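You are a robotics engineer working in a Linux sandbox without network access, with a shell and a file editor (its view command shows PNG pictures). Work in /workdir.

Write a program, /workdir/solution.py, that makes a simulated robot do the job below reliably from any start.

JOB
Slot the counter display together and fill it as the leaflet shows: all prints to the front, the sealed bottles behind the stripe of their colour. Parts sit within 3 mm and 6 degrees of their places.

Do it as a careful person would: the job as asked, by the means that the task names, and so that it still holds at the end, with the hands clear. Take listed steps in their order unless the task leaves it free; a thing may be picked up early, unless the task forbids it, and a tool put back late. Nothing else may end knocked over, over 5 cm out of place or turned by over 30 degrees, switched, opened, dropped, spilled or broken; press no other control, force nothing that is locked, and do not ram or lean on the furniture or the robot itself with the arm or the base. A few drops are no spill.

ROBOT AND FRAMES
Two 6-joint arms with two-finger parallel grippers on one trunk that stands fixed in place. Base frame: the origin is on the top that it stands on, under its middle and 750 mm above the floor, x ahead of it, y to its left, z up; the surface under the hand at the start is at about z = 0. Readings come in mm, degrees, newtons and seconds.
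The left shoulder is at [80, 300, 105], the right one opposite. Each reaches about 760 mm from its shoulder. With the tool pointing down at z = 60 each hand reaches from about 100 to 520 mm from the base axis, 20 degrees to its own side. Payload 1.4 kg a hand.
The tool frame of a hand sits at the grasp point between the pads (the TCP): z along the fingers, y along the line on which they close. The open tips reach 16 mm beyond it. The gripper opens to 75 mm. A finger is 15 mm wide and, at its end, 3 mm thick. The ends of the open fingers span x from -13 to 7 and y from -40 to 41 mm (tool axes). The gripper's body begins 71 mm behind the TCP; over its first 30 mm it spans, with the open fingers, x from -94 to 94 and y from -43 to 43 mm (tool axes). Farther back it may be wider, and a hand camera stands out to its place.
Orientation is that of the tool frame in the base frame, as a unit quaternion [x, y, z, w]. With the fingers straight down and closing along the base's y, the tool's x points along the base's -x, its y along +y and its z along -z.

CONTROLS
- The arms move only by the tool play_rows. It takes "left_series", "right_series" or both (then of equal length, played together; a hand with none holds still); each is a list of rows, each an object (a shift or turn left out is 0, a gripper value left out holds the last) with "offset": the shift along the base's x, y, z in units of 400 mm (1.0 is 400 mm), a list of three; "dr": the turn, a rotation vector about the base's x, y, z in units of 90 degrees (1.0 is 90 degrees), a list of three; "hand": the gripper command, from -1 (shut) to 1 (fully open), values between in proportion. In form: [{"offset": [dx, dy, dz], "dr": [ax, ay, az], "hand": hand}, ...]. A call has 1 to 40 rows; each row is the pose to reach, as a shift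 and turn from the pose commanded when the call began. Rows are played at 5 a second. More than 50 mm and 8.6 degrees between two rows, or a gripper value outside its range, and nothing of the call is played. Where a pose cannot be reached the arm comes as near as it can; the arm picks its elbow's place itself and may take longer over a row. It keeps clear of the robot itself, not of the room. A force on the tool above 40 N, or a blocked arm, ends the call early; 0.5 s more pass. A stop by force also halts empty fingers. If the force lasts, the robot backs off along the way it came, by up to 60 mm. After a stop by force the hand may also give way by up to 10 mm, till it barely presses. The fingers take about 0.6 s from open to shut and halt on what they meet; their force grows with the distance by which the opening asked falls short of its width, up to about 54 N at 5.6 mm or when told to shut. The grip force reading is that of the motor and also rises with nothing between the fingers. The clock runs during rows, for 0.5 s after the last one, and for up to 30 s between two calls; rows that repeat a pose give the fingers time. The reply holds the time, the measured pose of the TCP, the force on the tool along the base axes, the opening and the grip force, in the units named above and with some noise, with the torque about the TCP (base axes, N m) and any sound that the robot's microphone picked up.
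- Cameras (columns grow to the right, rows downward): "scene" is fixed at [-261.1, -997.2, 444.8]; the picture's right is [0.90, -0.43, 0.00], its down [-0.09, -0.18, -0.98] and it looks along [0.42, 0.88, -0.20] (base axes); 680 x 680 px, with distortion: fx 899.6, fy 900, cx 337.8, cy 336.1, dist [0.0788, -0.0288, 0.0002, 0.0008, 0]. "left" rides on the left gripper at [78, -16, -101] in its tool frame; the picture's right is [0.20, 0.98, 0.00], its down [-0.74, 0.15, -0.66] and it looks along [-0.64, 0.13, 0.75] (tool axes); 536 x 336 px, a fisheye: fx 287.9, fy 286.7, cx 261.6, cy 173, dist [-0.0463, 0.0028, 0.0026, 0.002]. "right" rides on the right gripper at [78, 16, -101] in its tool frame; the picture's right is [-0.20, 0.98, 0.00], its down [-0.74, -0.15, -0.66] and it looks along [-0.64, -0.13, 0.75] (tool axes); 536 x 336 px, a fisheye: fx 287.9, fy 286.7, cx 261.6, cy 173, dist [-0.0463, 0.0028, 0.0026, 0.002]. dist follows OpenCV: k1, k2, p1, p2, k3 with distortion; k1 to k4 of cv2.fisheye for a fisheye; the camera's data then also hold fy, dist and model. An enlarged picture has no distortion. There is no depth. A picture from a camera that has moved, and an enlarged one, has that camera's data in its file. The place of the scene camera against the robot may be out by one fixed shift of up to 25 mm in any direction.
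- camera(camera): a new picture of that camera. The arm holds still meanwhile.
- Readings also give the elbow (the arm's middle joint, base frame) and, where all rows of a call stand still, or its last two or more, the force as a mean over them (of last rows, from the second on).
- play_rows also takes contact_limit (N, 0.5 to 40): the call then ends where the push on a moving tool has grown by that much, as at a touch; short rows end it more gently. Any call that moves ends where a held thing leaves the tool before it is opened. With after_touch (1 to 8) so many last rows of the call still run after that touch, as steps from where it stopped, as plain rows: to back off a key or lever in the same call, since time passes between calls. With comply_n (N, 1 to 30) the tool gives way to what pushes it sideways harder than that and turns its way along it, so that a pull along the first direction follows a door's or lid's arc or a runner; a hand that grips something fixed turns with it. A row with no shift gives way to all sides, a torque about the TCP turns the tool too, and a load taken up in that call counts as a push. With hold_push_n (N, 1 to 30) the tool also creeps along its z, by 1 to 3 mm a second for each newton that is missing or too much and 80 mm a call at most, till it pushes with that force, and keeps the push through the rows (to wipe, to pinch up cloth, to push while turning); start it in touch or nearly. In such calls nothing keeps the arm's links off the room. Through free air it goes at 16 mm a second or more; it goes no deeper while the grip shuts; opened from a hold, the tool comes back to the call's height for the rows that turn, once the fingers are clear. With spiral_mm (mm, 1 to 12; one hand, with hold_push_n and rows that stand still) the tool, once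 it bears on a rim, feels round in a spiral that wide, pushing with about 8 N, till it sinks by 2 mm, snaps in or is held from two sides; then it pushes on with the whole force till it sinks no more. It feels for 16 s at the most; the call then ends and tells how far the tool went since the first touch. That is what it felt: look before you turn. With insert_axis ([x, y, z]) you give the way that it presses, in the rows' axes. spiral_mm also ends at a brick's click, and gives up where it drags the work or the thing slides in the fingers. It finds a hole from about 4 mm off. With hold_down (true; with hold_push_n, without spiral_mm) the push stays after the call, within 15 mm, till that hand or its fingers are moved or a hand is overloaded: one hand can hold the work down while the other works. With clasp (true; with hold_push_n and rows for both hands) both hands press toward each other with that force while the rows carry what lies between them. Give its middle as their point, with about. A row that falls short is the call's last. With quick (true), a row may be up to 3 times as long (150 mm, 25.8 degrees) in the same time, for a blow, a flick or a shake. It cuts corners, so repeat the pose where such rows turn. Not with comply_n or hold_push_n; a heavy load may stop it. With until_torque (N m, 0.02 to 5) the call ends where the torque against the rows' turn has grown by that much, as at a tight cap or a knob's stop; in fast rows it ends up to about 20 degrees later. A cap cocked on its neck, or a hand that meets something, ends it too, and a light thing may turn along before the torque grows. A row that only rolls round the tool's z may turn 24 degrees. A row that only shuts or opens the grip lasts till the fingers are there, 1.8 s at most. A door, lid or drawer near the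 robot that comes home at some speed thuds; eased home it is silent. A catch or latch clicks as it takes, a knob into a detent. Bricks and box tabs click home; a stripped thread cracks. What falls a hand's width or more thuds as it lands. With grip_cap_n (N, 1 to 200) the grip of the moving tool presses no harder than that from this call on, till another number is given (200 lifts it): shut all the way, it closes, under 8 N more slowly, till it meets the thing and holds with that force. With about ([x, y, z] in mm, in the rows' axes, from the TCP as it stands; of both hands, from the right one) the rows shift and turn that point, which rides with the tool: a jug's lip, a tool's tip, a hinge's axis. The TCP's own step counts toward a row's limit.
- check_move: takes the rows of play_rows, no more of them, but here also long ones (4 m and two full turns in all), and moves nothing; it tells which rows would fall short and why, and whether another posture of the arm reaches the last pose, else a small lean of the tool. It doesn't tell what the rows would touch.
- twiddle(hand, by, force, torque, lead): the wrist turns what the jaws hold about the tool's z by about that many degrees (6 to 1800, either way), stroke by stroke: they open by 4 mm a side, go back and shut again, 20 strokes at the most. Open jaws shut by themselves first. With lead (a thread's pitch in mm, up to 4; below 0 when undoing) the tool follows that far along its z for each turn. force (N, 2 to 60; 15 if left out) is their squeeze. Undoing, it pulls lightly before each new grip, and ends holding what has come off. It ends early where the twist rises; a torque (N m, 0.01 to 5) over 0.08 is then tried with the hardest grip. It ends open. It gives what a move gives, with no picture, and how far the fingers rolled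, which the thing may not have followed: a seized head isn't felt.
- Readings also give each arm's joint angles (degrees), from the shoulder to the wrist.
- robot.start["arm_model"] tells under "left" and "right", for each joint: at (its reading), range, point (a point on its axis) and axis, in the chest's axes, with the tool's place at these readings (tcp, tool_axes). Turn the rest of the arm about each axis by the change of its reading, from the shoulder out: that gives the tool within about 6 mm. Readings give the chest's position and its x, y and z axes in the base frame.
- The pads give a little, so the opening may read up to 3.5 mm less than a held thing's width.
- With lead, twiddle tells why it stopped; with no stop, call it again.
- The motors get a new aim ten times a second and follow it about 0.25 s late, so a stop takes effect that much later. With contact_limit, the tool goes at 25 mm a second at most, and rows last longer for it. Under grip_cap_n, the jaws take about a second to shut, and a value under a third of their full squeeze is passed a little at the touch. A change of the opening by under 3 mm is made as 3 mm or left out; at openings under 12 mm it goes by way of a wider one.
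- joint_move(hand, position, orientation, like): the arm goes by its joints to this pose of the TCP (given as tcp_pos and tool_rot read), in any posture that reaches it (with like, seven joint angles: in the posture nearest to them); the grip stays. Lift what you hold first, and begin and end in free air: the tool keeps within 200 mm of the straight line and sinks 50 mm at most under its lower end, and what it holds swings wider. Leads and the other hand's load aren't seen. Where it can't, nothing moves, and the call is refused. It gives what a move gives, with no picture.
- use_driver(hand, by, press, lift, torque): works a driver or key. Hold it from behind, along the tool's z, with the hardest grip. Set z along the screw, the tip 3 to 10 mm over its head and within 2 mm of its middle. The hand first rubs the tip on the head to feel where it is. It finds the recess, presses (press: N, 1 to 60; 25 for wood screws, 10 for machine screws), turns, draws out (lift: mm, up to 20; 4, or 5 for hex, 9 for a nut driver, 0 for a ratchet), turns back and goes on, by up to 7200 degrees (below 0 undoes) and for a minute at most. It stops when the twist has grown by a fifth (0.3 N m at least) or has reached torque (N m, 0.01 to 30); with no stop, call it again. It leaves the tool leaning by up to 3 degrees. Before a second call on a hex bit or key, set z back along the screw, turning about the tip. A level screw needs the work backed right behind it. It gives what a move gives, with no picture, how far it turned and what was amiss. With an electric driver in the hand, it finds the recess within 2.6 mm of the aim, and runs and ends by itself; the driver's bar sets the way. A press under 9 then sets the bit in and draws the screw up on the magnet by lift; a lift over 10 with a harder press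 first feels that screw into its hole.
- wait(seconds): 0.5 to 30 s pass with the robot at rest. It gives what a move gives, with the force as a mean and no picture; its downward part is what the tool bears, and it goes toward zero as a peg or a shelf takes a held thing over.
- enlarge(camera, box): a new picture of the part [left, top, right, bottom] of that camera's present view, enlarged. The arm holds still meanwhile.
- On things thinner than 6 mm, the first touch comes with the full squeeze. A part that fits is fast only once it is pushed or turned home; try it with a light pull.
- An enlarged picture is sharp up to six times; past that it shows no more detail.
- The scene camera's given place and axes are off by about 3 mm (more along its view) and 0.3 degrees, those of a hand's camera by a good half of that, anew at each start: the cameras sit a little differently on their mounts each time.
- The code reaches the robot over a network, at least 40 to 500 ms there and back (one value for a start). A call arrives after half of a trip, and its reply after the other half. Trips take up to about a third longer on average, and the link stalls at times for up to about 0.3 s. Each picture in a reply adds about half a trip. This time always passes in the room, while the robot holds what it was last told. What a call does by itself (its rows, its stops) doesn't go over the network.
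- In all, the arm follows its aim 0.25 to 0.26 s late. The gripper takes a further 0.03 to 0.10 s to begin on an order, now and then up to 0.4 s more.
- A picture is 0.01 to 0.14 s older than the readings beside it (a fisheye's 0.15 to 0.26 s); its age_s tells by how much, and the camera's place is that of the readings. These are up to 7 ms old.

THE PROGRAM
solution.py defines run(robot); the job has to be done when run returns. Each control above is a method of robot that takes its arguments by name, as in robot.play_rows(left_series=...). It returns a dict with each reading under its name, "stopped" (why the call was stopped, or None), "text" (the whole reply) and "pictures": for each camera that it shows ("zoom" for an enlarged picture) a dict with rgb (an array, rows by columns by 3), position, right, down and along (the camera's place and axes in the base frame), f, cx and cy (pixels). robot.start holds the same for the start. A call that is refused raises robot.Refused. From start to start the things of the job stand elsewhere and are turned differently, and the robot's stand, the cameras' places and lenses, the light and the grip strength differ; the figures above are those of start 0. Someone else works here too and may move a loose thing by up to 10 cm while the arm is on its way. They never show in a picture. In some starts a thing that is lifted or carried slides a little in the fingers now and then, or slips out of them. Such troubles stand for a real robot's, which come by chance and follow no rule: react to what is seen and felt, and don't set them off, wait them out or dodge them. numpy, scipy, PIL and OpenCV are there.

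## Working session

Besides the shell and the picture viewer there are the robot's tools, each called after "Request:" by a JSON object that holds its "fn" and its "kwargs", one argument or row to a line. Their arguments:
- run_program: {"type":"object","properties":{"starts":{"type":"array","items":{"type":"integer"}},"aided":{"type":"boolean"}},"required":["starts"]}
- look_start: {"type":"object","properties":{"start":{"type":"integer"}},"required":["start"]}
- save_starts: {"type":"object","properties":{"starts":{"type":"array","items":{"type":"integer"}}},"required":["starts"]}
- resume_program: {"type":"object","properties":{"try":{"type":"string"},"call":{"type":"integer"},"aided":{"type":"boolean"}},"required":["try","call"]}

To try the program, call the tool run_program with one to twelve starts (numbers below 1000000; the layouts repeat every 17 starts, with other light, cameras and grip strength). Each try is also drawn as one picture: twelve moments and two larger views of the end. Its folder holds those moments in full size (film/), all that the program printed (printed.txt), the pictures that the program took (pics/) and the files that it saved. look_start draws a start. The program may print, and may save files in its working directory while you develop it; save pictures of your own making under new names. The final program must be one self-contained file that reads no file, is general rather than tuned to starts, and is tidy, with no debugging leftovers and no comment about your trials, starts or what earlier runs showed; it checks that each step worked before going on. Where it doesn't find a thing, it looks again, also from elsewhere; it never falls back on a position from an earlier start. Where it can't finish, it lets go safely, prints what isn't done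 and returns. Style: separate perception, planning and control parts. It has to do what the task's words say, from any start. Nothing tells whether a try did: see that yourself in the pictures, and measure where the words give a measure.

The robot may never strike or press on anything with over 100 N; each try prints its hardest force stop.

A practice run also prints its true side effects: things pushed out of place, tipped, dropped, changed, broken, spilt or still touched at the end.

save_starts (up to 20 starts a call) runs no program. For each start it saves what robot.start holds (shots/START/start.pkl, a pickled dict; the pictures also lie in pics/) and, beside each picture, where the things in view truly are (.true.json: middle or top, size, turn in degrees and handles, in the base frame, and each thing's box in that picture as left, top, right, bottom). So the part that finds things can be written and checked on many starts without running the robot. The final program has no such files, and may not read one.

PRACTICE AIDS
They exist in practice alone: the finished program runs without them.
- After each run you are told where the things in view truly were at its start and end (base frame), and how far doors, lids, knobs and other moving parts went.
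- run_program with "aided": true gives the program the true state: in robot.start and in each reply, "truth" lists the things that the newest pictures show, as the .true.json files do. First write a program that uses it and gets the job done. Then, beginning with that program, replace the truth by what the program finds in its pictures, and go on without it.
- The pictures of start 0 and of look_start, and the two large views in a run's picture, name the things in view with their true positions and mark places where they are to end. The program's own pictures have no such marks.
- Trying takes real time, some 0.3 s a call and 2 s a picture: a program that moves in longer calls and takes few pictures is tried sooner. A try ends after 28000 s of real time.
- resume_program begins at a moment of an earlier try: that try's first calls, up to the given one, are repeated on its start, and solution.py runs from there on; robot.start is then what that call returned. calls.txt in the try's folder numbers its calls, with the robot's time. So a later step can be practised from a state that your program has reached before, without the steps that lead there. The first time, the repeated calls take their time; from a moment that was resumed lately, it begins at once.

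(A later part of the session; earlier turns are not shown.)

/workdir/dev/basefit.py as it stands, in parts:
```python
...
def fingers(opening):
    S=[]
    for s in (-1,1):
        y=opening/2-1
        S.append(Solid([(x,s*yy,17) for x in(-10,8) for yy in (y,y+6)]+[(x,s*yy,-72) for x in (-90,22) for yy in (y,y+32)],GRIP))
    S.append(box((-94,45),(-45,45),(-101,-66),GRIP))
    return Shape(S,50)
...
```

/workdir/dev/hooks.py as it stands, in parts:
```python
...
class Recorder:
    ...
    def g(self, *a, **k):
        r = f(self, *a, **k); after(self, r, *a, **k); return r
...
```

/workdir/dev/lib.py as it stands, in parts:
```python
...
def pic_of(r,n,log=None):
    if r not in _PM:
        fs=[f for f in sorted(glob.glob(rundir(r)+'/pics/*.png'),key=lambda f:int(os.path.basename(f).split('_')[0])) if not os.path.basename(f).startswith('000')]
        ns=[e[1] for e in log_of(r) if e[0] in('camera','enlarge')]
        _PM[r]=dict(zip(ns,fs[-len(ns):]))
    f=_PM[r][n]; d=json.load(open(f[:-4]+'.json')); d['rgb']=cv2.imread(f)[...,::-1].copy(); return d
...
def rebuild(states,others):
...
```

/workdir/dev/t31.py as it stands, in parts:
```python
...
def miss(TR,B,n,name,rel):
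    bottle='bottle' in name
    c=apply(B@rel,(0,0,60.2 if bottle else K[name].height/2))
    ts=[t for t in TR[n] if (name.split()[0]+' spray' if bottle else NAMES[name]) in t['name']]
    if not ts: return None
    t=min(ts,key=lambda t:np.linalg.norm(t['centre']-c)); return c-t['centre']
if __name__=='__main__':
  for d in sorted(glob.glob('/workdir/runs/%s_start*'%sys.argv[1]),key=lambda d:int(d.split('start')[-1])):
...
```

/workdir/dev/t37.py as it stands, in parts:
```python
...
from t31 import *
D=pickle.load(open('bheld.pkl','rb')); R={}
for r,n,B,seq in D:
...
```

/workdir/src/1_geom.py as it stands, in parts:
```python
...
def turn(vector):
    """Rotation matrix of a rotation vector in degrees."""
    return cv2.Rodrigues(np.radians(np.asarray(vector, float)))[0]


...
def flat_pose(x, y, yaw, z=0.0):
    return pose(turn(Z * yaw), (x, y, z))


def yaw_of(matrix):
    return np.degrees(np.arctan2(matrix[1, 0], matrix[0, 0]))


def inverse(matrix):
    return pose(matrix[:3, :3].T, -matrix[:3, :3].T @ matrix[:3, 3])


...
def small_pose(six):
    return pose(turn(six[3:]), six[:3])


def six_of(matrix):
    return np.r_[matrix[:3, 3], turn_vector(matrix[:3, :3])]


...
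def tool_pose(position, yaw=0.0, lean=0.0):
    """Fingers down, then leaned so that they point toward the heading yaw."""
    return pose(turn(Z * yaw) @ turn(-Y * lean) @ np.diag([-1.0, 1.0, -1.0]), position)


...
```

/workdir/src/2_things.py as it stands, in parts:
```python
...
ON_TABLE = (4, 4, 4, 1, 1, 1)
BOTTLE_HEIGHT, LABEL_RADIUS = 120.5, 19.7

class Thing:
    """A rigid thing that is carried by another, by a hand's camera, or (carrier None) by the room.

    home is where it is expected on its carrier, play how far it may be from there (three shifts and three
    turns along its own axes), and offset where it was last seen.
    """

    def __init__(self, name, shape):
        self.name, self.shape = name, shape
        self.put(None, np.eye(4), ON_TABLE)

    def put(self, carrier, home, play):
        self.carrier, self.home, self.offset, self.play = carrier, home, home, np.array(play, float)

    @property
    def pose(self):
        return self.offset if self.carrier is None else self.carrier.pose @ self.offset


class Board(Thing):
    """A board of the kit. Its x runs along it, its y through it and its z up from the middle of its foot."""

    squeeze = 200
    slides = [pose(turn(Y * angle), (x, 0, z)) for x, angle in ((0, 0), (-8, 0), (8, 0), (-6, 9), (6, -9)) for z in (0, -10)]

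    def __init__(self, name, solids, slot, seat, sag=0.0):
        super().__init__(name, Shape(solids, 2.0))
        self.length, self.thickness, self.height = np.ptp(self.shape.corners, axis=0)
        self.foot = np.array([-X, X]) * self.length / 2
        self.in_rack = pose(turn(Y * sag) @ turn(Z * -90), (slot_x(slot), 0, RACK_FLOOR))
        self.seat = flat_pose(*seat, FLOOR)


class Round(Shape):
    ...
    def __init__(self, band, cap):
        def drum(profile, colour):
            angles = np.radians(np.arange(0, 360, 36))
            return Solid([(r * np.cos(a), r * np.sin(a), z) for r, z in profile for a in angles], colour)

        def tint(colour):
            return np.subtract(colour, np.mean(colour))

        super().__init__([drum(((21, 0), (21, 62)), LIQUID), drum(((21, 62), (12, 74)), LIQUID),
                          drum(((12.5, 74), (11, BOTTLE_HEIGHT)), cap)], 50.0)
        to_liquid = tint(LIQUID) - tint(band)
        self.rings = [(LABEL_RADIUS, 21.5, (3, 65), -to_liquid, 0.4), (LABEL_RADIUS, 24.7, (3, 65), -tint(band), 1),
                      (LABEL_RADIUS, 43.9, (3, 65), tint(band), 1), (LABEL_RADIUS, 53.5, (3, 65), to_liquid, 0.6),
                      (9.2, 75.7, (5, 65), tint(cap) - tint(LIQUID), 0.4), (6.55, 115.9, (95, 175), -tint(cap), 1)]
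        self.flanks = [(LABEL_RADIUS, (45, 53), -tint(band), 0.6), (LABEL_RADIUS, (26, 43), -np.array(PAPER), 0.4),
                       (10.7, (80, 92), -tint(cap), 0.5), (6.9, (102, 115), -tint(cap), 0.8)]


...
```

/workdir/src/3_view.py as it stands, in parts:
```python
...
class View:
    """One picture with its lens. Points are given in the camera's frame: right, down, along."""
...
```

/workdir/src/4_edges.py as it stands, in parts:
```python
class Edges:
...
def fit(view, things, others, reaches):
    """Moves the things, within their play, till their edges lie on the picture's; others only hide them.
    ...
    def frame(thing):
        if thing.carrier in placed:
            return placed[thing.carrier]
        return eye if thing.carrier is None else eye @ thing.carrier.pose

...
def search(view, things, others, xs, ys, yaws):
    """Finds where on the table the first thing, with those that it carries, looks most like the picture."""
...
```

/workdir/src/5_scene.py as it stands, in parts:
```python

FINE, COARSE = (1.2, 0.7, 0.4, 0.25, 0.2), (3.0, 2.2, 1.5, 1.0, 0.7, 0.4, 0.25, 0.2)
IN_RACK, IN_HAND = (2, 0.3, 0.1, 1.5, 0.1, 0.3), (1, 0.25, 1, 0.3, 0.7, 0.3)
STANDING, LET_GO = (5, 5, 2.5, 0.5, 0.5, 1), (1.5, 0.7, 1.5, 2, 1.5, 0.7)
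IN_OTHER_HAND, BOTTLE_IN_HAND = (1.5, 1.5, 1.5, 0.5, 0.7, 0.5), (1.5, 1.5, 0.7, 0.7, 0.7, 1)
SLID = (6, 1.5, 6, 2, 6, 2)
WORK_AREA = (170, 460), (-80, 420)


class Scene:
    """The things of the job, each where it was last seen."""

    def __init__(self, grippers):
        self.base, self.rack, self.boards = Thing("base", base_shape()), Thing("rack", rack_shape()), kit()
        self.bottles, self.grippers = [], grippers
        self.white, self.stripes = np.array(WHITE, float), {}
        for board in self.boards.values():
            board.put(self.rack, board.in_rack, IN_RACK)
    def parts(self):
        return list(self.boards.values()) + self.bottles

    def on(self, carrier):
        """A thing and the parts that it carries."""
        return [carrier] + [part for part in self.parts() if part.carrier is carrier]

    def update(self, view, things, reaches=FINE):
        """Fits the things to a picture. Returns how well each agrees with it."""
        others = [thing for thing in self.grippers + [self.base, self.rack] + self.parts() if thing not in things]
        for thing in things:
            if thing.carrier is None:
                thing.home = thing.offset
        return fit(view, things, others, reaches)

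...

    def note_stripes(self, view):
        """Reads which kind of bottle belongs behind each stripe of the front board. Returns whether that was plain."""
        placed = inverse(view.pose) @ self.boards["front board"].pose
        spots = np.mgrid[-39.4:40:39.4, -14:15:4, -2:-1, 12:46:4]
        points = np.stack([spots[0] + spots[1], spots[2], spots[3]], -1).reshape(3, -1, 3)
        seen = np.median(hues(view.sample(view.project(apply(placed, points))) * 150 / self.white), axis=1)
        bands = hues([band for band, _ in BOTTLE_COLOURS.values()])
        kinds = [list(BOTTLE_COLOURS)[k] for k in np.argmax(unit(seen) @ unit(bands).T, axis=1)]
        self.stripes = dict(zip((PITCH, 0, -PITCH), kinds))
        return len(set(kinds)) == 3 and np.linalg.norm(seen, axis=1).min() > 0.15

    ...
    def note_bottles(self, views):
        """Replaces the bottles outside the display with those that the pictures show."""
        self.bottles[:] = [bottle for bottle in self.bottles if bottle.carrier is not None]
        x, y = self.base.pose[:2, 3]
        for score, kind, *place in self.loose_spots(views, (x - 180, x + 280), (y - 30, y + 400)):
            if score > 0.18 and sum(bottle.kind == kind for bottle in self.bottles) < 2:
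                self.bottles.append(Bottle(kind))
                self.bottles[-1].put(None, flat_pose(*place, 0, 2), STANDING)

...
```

View /workdir/v/a.png

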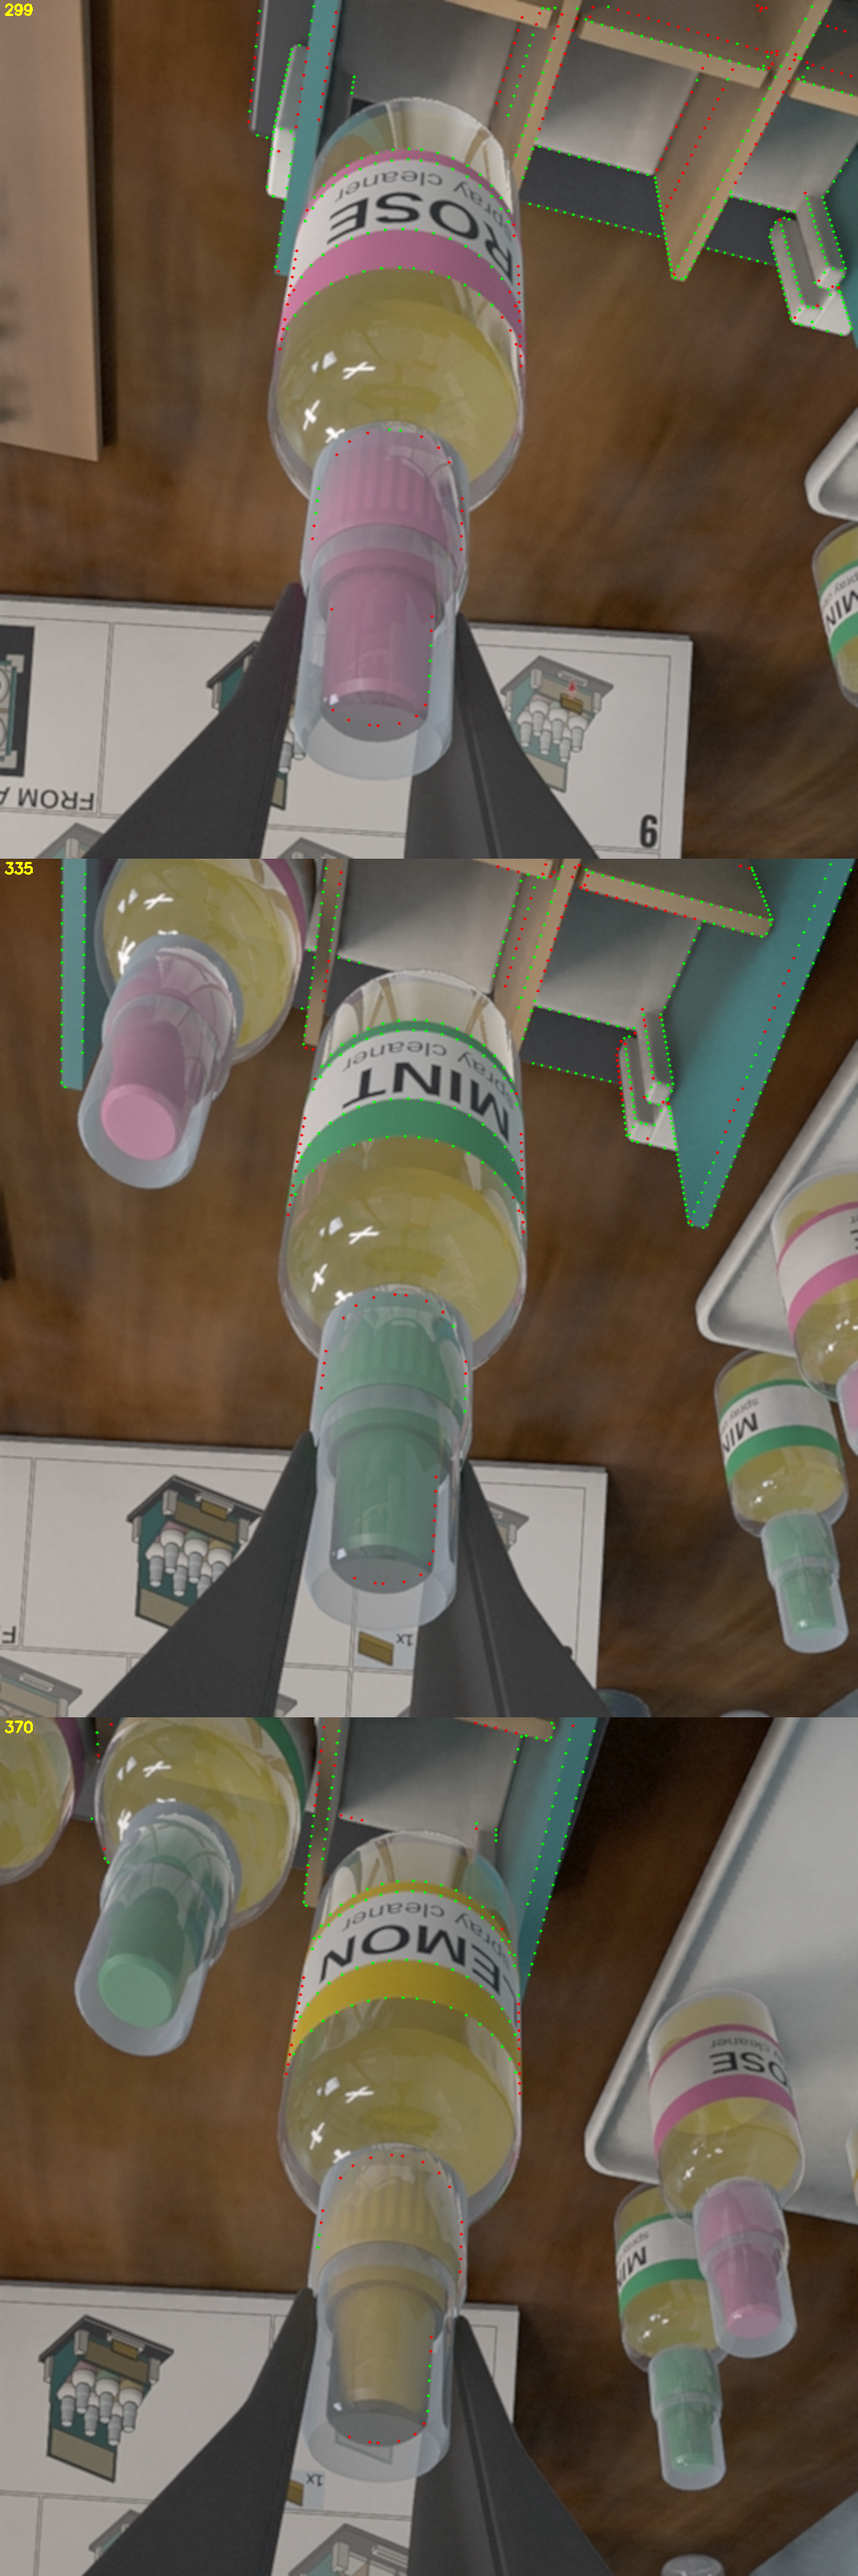

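```bash
cd /workdir/dev && cat > t38.py <<'E'
# replay of in-hand bottle fits with a changed model
from t31 import *
D=pickle.load(open('bheld.pkl','rb')); C=[]
for r,n,B,seq in D[::2]:
    for e,tr in seq[2:4]:
        v=View(pic_of(r,e[1])); v.pose=e[2]['camera']; v.rgb=None
        if miss({0:tr},B,0,n,np.eye(4)) is not None: C.append((r,n,B,e,tr,v))
def test(R,H,flank=19.7,caps=1.0):
    E=[]
    for r,n,B,e,tr,v in C:
        T,O=rebuild(e[2]['after'],e[2]['others']); part=T[-1]; S=copy(part.shape); part.shape=S
        S.rings=[(R,h,*g[2:]) for h,g in zip(H,S.rings[:4])]+[(*g[:4],g[4]*caps) for g in S.rings[4:]]
        S.flanks=[(flank,*g[1:]) for g in S.flanks[:2]]+[(*g[:3],g[3]*caps) for g in S.flanks[2:]]
        for k in range(2):
            part.put(part.carrier,part.offset,(3,3,3,.7,.7,1)); q=fit(v,[part],O+T[:-1],FINE)
        P=inverse(T[0].pose)@part.pose
        E.append((*miss({0:tr},B,0,n,P),q,*six_of(P)[3:5]))
    E=np.array(E); print(R,H,flank,caps,'mean',E.mean(0),'sd',E.std(0),flush=True); return E
H=np.array([21.5,24.7,43.9,53.5])
if __name__=='__main__':
    test(19.7,H); test(19.7,H,caps=0.01); test(19.25,H-.2); test(19.25,H-.2,19.4); test(19.25,H-.2,19.4,0.01); test(19.4,H+(.4,.4,.1,-.1),19.6); test(19.4,H+(.4,.4,.1,-.1),19.6,0.01)
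E
time OMP_NUM_THREADS=1 python3 t38.py
```

```text
19.7 [21.5 24.7 43.9 53.5] 19.7 1.0 mean [ 1.69 -0.1  -1.75  0.76 -0.12 -0.48] sd [1.01 0.9  1.37 0.06 0.43 1.6 ]
19.7 [21.5 24.7 43.9 53.5] 19.7 0.01 mean [ 1.68 -0.1  -1.74  0.87 -0.11 -0.48] sd [1.02 0.9  1.37 0.06 0.42 1.59]
19.25 [21.3 24.5 43.7 53.3] 19.7 1.0 mean [ 0.78 -0.31 -0.7   0.73 -0.1  -0.57] sd [1.22 0.92 1.98 0.08 0.43 1.59]
19.25 [21.3 24.5 43.7 53.3] 19.4 1.0 mean [ 0.82 -0.3  -0.79  0.7  -0.11 -0.56] sd [1.31 0.93 2.14 0.08 0.42 1.6 ]
19.25 [21.3 24.5 43.7 53.3] 19.4 0.01 mean [ 0.82 -0.3  -0.79  0.82 -0.11 -0.56] sd [1.32 0.92 2.16 0.09 0.42 1.6 ]
19.4 [21.9 25.1 44.  53.4] 19.6 1.0 mean [ 0.74 -0.26 -0.55  0.76 -0.16 -0.31] sd [1.14 0.91 1.67 0.07 0.43 1.61]
19.4 [21.9 25.1 44.  53.4] 19.6 0.01 mean [ 0.75 -0.26 -0.56  0.88 -0.15 -0.31] sd [1.15 0.91 1.69 0.07 0.43 1.61]
real	0m42.504s
user	0m42.132s
sys	0m0.352s
```

```bash
cd /workdir/dev && cat > t39.py <<'E'
from t38 import *
for R,H,F in ((19.4,(22.1,25.25,44.0,53.3),19.4),(19.5,(22.3,25.4,44.05,53.3),19.5),(19.3,(21.9,25.05,43.85,53.2),19.3),(19.6,(22.5,25.6,44.1,53.3),19.6)):
    E=test(R,np.array(H),F); print(np.corrcoef(E[:,0],E[:,2])[0,1],np.polyfit(E[:,2],E[:,0],1))
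k=np.array([['lemon','mint','rose'].index(c[1].split()[0]) for c in C]); print([E[k==i].mean(0) for i in range(3)])
k=np.array([int(c[0][9:]) for c in C]); print(np.array([E[k==i].mean(0) for i in np.unique(k)]))
E
time OMP_NUM_THREADS=1 python3 t39.py
```

```text
19.4 [22.1  25.25 44.   53.3 ] 19.4 1.0 mean [ 0.78 -0.25 -0.57  0.74 -0.19 -0.13] sd [1.14 0.91 1.61 0.07 0.43 1.63]
-0.6511540149805053 [-0.46  0.51]
19.5 [22.3  25.4  44.05 53.3 ] 19.5 1.0 mean [ 0.97 -0.21 -0.76  0.76 -0.22  0.01] sd [1.09 0.9  1.43 0.07 0.43 1.65]
-0.6050478119358421 [-0.46  0.62]
19.3 [21.9  25.05 43.85 53.2 ] 19.3 1.0 mean [ 0.63 -0.29 -0.37  0.73 -0.18 -0.2 ] sd [1.22 0.92 1.83 0.07 0.43 1.62]
-0.7042098986730079 [-0.47  0.46]
19.6 [22.5 25.6 44.1 53.3] 19.6 1.0 mean [ 1.21 -0.16 -1.03  0.76 -0.25  0.18] sd [1.06 0.9  1.29 0.07 0.43 1.69]
-0.57509474433925 [-0.47  0.72]
[array([ 1.47, -0.55, -0.85,  0.79, -0.23,  0.23]), array([ 1.34, -0.48, -1.96,  0.71, -0.36, -0.41]), array([ 0.82,  0.56, -0.29,  0.79, -0.17,  0.73])]
[[ 1.59 -0.57 -0.8   0.78 -0.39  0.65]
 [ 2.16  0.33 -0.85  0.81 -0.17  0.21]
 [ 1.48 -0.27 -1.21  0.75 -0.73 -0.9 ]
 [ 2.41 -1.02 -2.34  0.65  0.07 -0.9 ]
 [ 1.32  0.13 -2.57  0.76 -0.22  0.6 ]
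 [ 0.84  0.23 -1.06  0.77 -0.2   0.56]
 [-0.3  -0.02  0.15  0.78 -0.14  0.93]
 [ 0.45 -0.22 -0.34  0.78 -0.51 -1.25]
 [ 0.68 -0.16 -0.52  0.79 -0.33  0.9 ]
 [ 1.77 -0.1  -1.05  0.78 -0.23  0.53]
 [ 0.89 -0.05 -0.76  0.73  0.06  0.69]]
real	0m25.900s
user	0m25.531s
sys	0m0.364s
```

```bash
cd /workdir && python3 - <<'E'
def sub(f,a,b):
    s=open(f).read(); assert s.count(a)==1,(f,a,s.count(a)); open(f,'w').write(s.replace(a,b))
f='src/2_things.py'
sub(f,"120.5, 19.7","120.5, 19.35")
sub(f,"(LABEL_RADIUS, 21.5,","(LABEL_RADIUS, 21.9,"); sub(f,"(LABEL_RADIUS, 24.7,","(LABEL_RADIUS, 25.05,"); sub(f,"(LABEL_RADIUS, 53.5,","(LABEL_RADIUS, 53.3,")
sub(f,'''class Board(Thing):
''','''class Gripper(Thing):
    """A hand, in the tool's frame. The boards that are seen in it show where the plane between its pads truly lies."""

    def __init__(self):
        super().__init__("gripper", None)
        self.planes = []

    @property
    def pads(self):
        """The pose of that plane in the tool's frame."""
        return small_pose(np.median(self.planes, axis=0)) if self.planes else np.eye(4)

    def note_plane(self, held):
        normal = held[:3, 1]
        self.planes.append((0, held[:3, 3] @ normal, 0, np.degrees(normal[2]), 0, -np.degrees(normal[0])))

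    def flatten(self, held):
        """The nearest pose, in the tool's frame, at which a board lies flat between the pads."""
        upright = self.pads @ tool_pose((0, 0, 0))
        x, _, z, _, angle, _ = six_of(inverse(upright) @ held)
        return upright @ pose(turn(Y * angle), (x, 0, z))


class Board(Thing):
''')
sub(f,"carried by another, by a hand's camera, or (carrier None) by the room","carried by another, by a hand, or (carrier None) by the room")

f='src/5_scene.py'
s=open(f).read()
a=s.index('FINE, COARSE'); b=s.index('class Scene')
s=s[:a]+'''FINE, COARSE = (1.2, 0.7, 0.4, 0.25, 0.2), (3.0, 2.2, 1.5, 1.0, 0.7, 0.4, 0.25, 0.2)
IN_RACK, STANDING = (2, 0.3, 0.1, 1.5, 0.1, 0.3), (5, 5, 2, 0.5, 0.5, 1)
LET_GO, ROUGHLY = (1.5, 0.7, 1.5, 2, 1.5, 0.7), (20, 20, 20, 5, 5, 5)
WORK_AREA = (170, 460), (-80, 420), (-28, -14, 0, 14, 28)

# The play of a held part, its play if it has slid in the fingers, and how much better a slide has to agree.
Hold = namedtuple("Hold", "play slid margin")
BOARD_HOLD = Hold((1, 0.1, 1, 0.2, 0.7, 0.2), (5, 0.1, 5, 0.2, 2, 0.2), 0.03)
FIRST_HOLD = Hold((1, 0.4, 1, 0.5, 0.7, 0.5), (5, 0.4, 5, 0.5, 2, 0.5), 0.03)
TICKET_HOLD = BOARD_HOLD._replace(margin=0.15)
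SIGN_HOLD = Hold((1.5, 1.5, 1.5, 0.5, 0.7, 0.5), (6, 3, 6, 1.5, 3, 1.5), 0.1)
BOTTLE_HOLD = Hold((1.5, 1.5, 0.7, 0.7, 0.7, 1), (6, 1.5, 6, 2, 6, 2), 0.12)


'''+s[b:]
a=s.index('    def update(self'); b=s.index('    def note_stripes')
s=s[:a]+'''    def frame(self):
        """The base and the boards on it."""
        return [thing for thing in self.on(self.base) if not isinstance(thing, Bottle)]

    def update(self, view, things, reaches=FINE):
        """Fits the things to a picture. Returns how well they agree with it."""
        others = [thing for thing in self.grippers + [self.base, self.rack] + self.parts() if thing not in things]
        for thing in things:
            if thing.carrier is None:
                thing.home = thing.offset
        return fit(view, things, others, reaches)

    def best_of(self, view, thing, guesses, play, reaches=FINE):
        """Fits a thing, with what it carries, from each guess of its offset. Keeps the best fit and returns its agreement."""
        things, fits = self.on(thing), []
        before = [each.offset for each in things]
        for guess in guesses:
            for each, offset in zip(things, before):
                each.offset = offset
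            thing.put(thing.carrier, guess, play)
            fits.append((self.update(view, things, reaches), [each.offset for each in things]))
        agreement, offsets = max(fits, key=lambda pair: pair[0])
        for each, offset in zip(things, offsets):
            each.offset = offset
        thing.home = thing.offset
        return agreement

    def follow(self, view, part, hold, reaches):
        """Fits a held part to a picture, and tries whether it has slid in the fingers. Returns the agreement."""
        start = part.offset
        stayed = self.best_of(view, part, [start], hold.play, reaches)
        offset, enough = part.offset, max(stayed + hold.margin, 0.35)
        if enough < 0.95:
            slid = self.best_of(view, part, [start], hold.slid, COARSE)
            if slid < enough and stayed < 0.25:
                slid = self.best_of(view, part, [start @ slide for slide in part.slides], hold.slid, COARSE)
            if slid >= enough:
                return slid
        part.home = part.offset = offset
        return stayed

    def follow_board(self, view, board, reaches):
        """The same for a board in the hand that looks, where it lies flat between the pads."""
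        hand = board.carrier
        board.offset = hand.flatten(board.offset)
        hold = FIRST_HOLD if len(hand.planes) < 3 else BOARD_HOLD if board.length > 60 else TICKET_HOLD
        if self.follow(view, board, hold, reaches) > 0.6 and reaches is FINE:
            hand.note_plane(board.offset)

    def find(self, view, root, near=False):
        """Searches a picture for the base or the rack: all over, or near its place. Returns whether it was found."""
        before = root.offset
        area = (*(before[:2, 3:] + (-48, 48)), yaw_of(before) + np.array([-6, 6])) if near else WORK_AREA
        guess, score = search(view, self.on(root), [view.fingers], *area)
        guesses = [guess] * int(score > 0.3) + [before] * near
        found = bool(guesses) and self.best_of(view, root, guesses, ROUGHLY, COARSE) > 0.35
        root.put(None, root.offset if found else before, ON_TABLE)
        return found

'''+s[b:]
s=s.replace("self.bottles[-1].put(None, flat_pose(*place, 0, 2), STANDING)","self.bottles[-1].put(None, flat_pose(*place, 0, 3), STANDING)")
open(f,'w').write(s)
E
grep -n "calibrated\|FIND\|search" runs/021_start{0,10,12}/trace.txt | head -40; sed -n 1,45p runs/021_start12/trace.txt
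```

```text
runs/021_start0/trace.txt:5:    search [284. 248.   0.   0.   0.   2.] 0.90
runs/021_start0/trace.txt:7:  FIND base True [282.7 248.7   2.9   1.7   3.9   1.7]
runs/021_start0/trace.txt:8:    search [348.  52.   0.   0.   0.   2.] 0.61
runs/021_start0/trace.txt:10:  FIND rack True [348.   50.6  -7.7   1.5   3.8   1.6]
runs/021_start0/trace.txt:25:  calibrated [-0.   0.  -1.1 -3.5 -0.3 -1.8 -0.   0.1  0.  -0.1  1.3 -0.5 -0.1  0.1 -0.2 -0.2  0.   0.  -1. ] [293.2 238.9   0.    0.    0.   -0.1] [352.3  39.6   0.    0.    0.   -0.1]
runs/021_start0/trace.txt:41:  calibrated [-0.3  0.9 -0.6 -0.9  0.3 -0.6 -0.  -0.1  0.4  0.1  1.  -0.6 -2.6  0.   0.  -0.  -1.8 -3.2  0. ] [292.3 239.8  -0.1   0.3   0.1  -0. ] [352.3  39.6   0.    0.    0.   -0.1]
runs/021_start0/trace.txt:670:    search [334. 396.   0.   0.   0. -34.] 0.38
runs/021_start0/trace.txt:672:  FIND base False [293.  241.1   0.5  -0.3  -0.4  -0.3]
runs/021_start0/trace.txt:674:    search [308. 244.   0.   0.   0. -10.] 0.40
runs/021_start0/trace.txt:676:  FIND base True [294.8 238.3   1.    0.1  -0.   -1.3]
runs/021_start10/trace.txt:5:    search [294. 232.   0.   0.   0.   0.] 0.93
runs/021_start10/trace.txt:7:  FIND base True [294.6 232.2   1.6  -1.5  -0.9   0.6]
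runs/021_start10/trace.txt:8:    search [360.  30.   0.   0.   0.   2.] 0.59
runs/021_start10/trace.txt:10:  FIND rack True [355.8  33.1   7.9  -1.7  -0.8   0.5]
runs/021_start10/trace.txt:25:  calibrated [ 0.   0.7  0.   0.4  1.5 -0.7 -0.1  0.1  0.2 -0.2 -0.1  0.2  0.1  0.1 -0.1 -0.1  0.   0.  -0.6] [294.  237.1   0.    0.    0.   -0. ] [353.6  38.4   0.    0.    0.   -0.1]
runs/021_start10/trace.txt:41:  calibrated [ -0.2  11.1  -2.9  -6.5   0.2  -0.4   0.2  -0.2   0.9  -0.5  -0.4   6.5  -4.4  -0.1   0.1   0.1   3.3 -18.6   5.7] [293.1 238.5  -0.5   0.3   0.1  -0.1] [353.6  38.4   0.    0.    0.   -0.1]
runs/021_start10/trace.txt:46:    search [354.  36.   0.   0.   0.   0.] 0.66
runs/021_start10/trace.txt:48:  FIND rack True [353.9  36.4   0.2  -0.1   0.   -0.1]
runs/021_start10/trace.txt:63:  calibrated [  0.6  18.8  -2.3  -8.5   0.2   0.6  -0.3  -0.7   0.4   0.5   1.7   3.3  -2.    0.    0.2   0.1   5.  -28.1   2.6] [293.1 238.5  -0.5   0.3   0.1  -0.1] [353.9  36.4   0.2  -0.1   0.   -0.1]
runs/021_start10/trace.txt:68:    search [354.  36.   0.   0.   0.   0.] 0.67
runs/021_start10/trace.txt:70:  FIND rack True [353.4  36.7   0.2  -0.2   0.1  -0.3]
runs/021_start10/trace.txt:85:  calibrated [-0.1 -0.3  1.2  1.5 -0.1 -0.8 -0.   0.1  0.2  0.1 -0.1 -0.2 -0.6  0.   0.  -0.  -0.1 -4.1 -0.5] [293.1 238.5  -0.5   0.3   0.1  -0.1] [353.4  36.7   0.2  -0.2   0.1  -0.3]
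runs/021_start12/trace.txt:5:    search [288. 232.   0.   0.   0.  -2.] 0.92
runs/021_start12/trace.txt:7:  FIND base True [288.2 231.4  -2.3  -2.5   1.8  -2.7]
runs/021_start12/trace.txt:8:    search [342.  28.   0.   0.   0.   0.] 0.60
runs/021_start12/trace.txt:10:  FIND rack True [338.5  28.6   4.2  -2.4   1.8  -2.7]
runs/021_start12/trace.txt:25:  calibrated [ 0.   0.  -0.5 -0.9  2.8  3.5  0.   0.1  0.4 -0.1 -0.4  0.  -0.8  0.   0.1  0.  -0.   0.   0.7] [294.  236.9   0.    0.    0.    0.9] [338.5  28.6   4.2  -2.4   1.8  -2.7]
runs/021_start12/trace.txt:41:  calibrated [0. 0. 0. 0. 0. 0. 0. 0. 0. 0. 0. 0. 0. 0. 0. 0. 0. 0. 0.] [293.9 237.4  -0.6   0.2   0.    0.9] [338.5  28.6   4.2  -2.4   1.8  -2.7]
runs/021_start12/trace.txt:66:  calibrated [0. 0. 0. 0. 0. 0. 0. 0. 0. 0. 0. 0. 0. 0. 0. 0. 0. 0. 0.] [293.9 237.4  -0.6   0.2   0.    0.9] [338.5  28.    3.1  -2.2   1.7  -1. ]
runs/021_start12/trace.txt:90:  calibrated [0. 0. 0. 0. 0. 0. 0. 0. 0. 0. 0. 0. 0. 0. 0. 0. 0. 0. 0.] [293.9 237.4  -0.6   0.2   0.    0.9] [336.5  27.5   3.2  -2.    1.7  -1.6]
STEP 0 find the base and the rack call 0 t 0.0
  move 1 l [398. 295. 171.] miss [ 0.4 -0.7  0.8  0.  -6.2 -0.2] dq [ 0.2 -0.  -0.2  0.   0.  -0.1] sag [0. 0. 0. 0. 0. 0.]
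  move 2 r [ 306. -296.  170.] miss [-0.2 -0.3 -0.5 -0.  -1.  -0.1] dq [-0.1  0.4 -0.2  0.3 -0.   0. ] sag [0. 0. 0. 0. 0. 0.]
  move 3 l [290. 216. 172.] miss [-0.3  1.2  2.  -0.2 -0.3 -0.4] dq [-0.2 -0.1 -0.4  0.4 -0.1 -0.6] sag [0. 0. 0. 0. 0. 0.]
    search [288. 232.   0.   0.   0.  -2.] 0.92
  fit 4 base [288.2 231.4  -2.3  -2.5   1.8  -2.7] base 0.82
  FIND base True [288.2 231.4  -2.3  -2.5   1.8  -2.7]
    search [342.  28.   0.   0.   0.   0.] 0.60
  fit 4 rack [338.5  28.6   4.2  -2.4   1.8  -2.7] rack 0.40 lsb 0.82 rsb 0.66 ld 0.63 lsd 0.74 rsd 0.66 fb 0.86 sign 0.72 pt 0.00
  FIND rack True [338.5  28.6   4.2  -2.4   1.8  -2.7]
  fit 4 base [288.2 231.4  -2.3  -2.6   1.8  -2.7] base 0.82
  fit 4 rack [345.   28.5   4.8  -1.4  -0.2  -2.5] rack 0.41 lsb 0.82 rsb 0.65 ld 0.63 lsd 0.74 rsd 0.65 fb 0.86 sign 0.72 pt 0.00
  move 5 l [319. 120. 148.] miss [ 1.3 -0.1 -1.5 -0.1 -0.2 -0.1] dq [-0.1 -0.   0.4 -0.6  0.  -0.1] sag [0. 0. 0. 0. 0. 0.]
  fit 6 base [295.8 233.9   1.4   0.1  -0.2  -3.2] base 0.28
  fit 6 rack [338.6  31.4  12.   -1.5   3.   -4.5] rack 0.35 lsb 0.06 rsb 0.04 ld 0.17 lsd 0.28 rsd 0.15 fb 0.12 sign 0.38 pt 0.02
  move 7 l [291. 182. 150.] miss [ 0.3  0.9  0.2 -0.1  0.   0. ] dq [-0.3 -0.1  0.1 -0.  -0.1 -0.3] sag [ 0.   0.  -0.2  0.3 -0.   0.1]
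  fit 8 base [300.1 233.4  -0.1  -0.1   0.1  -2.7] base 0.86
  fit 8 rack [343.   43.6  21.8  -1.4   5.2  -3.6] rack 0.38 lsb 0.00 rsb 0.40 ld 0.00 lsd 0.00 rsd 0.45 fb 0.00 sign 0.36 pt 0.19
  move 9 l [321. 220. 168.] miss [-1.4 -0.1 -1.7 -0.2  0.6  0.1] dq [-0.1  0.2  0.1  0.3 -0.3  0.1] sag [ 0.2  0.1 -0.3  0.4  0.1  0.3]
  fit 10 base [297.4 238.    1.    0.6  -0.4  -0.1] base 0.90
  fit 10 rack [338.4  29.3  12.3  -1.5   5.3  -4.6] rack 0.07 lsb 0.05 rsb 0.25 ld 0.17 lsd 0.00 rsd 0.00 fb 0.22 sign 0.35 pt 0.00
  move 11 l [296. 286. 146.] miss [ 0.3 -0.4  1.2  0.3 -0.3 -0.1] dq [ 0.3 -0.1 -0.3  0.1  0.3  0.2] sag [ 0.3 -0.  -0.3  0.2  0.3  0.2]
  fit 12 base [294.1 237.7  -1.    0.3  -0.    1. ] base 0.78
  fit 12 rack [336.9  32.2   5.1  -1.7   1.8  -3.3] rack 0.20 lsb 0.15 rsb 0.11 ld 0.26 lsd 0.17 rsd 0.15 fb 0.11 sign 0.39 pt 0.00
  calibrated [ 0.   0.  -0.5 -0.9  2.8  3.5  0.   0.1  0.4 -0.1 -0.4  0.  -0.8  0.   0.1  0.  -0.   0.   0.7] [294.  236.9   0.    0.    0.    0.9] [338.5  28.6   4.2  -2.4   1.8  -2.7]
  fit 13 base [293.9 237.4  -0.6   0.2   0.    0.9] base 0.79
STEP 1 take up the sign call 13 t 30.1
  move 14 l [298. 292. 145.] miss [-0.  -0.   0.  -0.1  0.1  0.1] dq [-0.1  0.  -0.   0.  -0.1 -0. ] sag [ 0.1  0.  -0.2  0.1  0.1  0.1]
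  move 15 r [293. -78. 175.] miss [-0.3  1.4 -0.3  0.3 -0.  -0.2] dq [ 0.1 -0.1  0.2 -0.4 -0.1  0.4] sag [0. 0. 0. 0. 0. 0.]
  fit 16 base [298.7 249.9  -6.8  -6.9   3.    0.8] base 0.30
  fit 16 rack [337.5  21.4  12.1  -2.3   2.8  -2.2] rack 0.14 lsb 0.06 rsb 0.02 ld 0.16 lsd 0.03 rsd 0.08 fb 0.10 sign 0.05 pt 0.44
  move 17 r [266. -20. 165.] miss [-0.5 -1.7 -0.5 -0.1  0.4  0. ] dq [-0.2 -0.   0.2  0.2 -0.2 -0.3] sag [-0.1  0.1 -0.1  0.2  0.1 -0.2]
  fit 18 base [280.3 228.5  17.1   2.6   5.6   0.6] base 0.24
  fit 18 rack [336.9  28.8 -16.1   3.8   7.1  -3.8] rack 0.18 lsb 0.07 rsb 0.00 ld 0.08 lsd 0.11 rsd 0.07 fb 0.44 sign 0.12 pt 0.21
  move 19 r [316. -32. 149.] miss [ 0.  -1.6 -0.8 -0.3 -0.  -0. ] dq [-0.1 -0.1  0.3  0.   0.2 -0.1] sag [ 0.   0.1 -0.2  0.1  0.2 -0.1]
  fit 20 base [293.7 241.7   1.1   2.5   2.9   2.8] base 0.17
  fit 20 rack [343.7  28.9   3.7  -1.3  -1.7  -0.7] rack 0.19 lsb 0.08 rsb 0.13 ld 0.07 lsd 0.12 rsd 0.15 fb 0.20 sign 0.19 pt 0.15
  move 21 r [396. -96. 168.] miss [ 2.7 -1.8 -2.2 -0.3 -0.1 -0.2] dq [-0.3  0.4 -0.1 -0.1  0.2 -0.3] sag [ 0.1  0.1 -0.4  0.1  0.1 -0. ]
  fit 22 base [297.7 228.5   5.9   2.8   0.4   0.2] base 0.26
  fit 22 rack [341.6  32.5   3.3  -3.1   3.3   0.5] rack 0.13 lsb 0.02 rsb 0.01 ld 0.13 lsd 0.10 rsd 0.25 fb 0.02 sign 0.59 pt 0.21
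  calibrated [0. 0. 0. 0. 0. 0. 0. 0. 0. 0. 0. 0. 0. 0. 0. 0. 0. 0. 0.] [293.9 237.4  -0.6   0.2   0.    0.9] [338.5  28.6   4.2  -2.4   1.8  -2.7]
  move 23 r [457. -76. 171.] miss [ 0.8  0.7  2.  -0.3 -0.1  0. ] dq [ 0.2  0.2 -0.9  0.8  0.4 -0.2] sag [ 0.3 -0.1 -0.3  0.1 -0.1  0.1]
  fit 24 rack [342.7  27.1   3.   -2.2   1.7  -1.2] rack 0.00 lsb 0.04 rsb 0.01 ld 0.00 lsd 0.00 rsd 0.00 fb 0.00 sign 0.35 pt 0.00
  move 25 r [461. -25. 170.] miss [-0.4  2.   2.1  0.3  0.   0.1] dq [ 0.2  0.  -0.2 -0.2 -0.3  0.4] sag [ 0.3 -0.1 -0.3  0.1 -0.1  0.1]
  move 26 r [460. -27. 168.] miss [-1.2  0.8  0.   0.   0.1  0.2] dq [ 0.1 -0.  -0.   0.2 -0.1  0. ] sag [ 0.1 -0.1 -0.2  0.3  0.1 -0.1]
```

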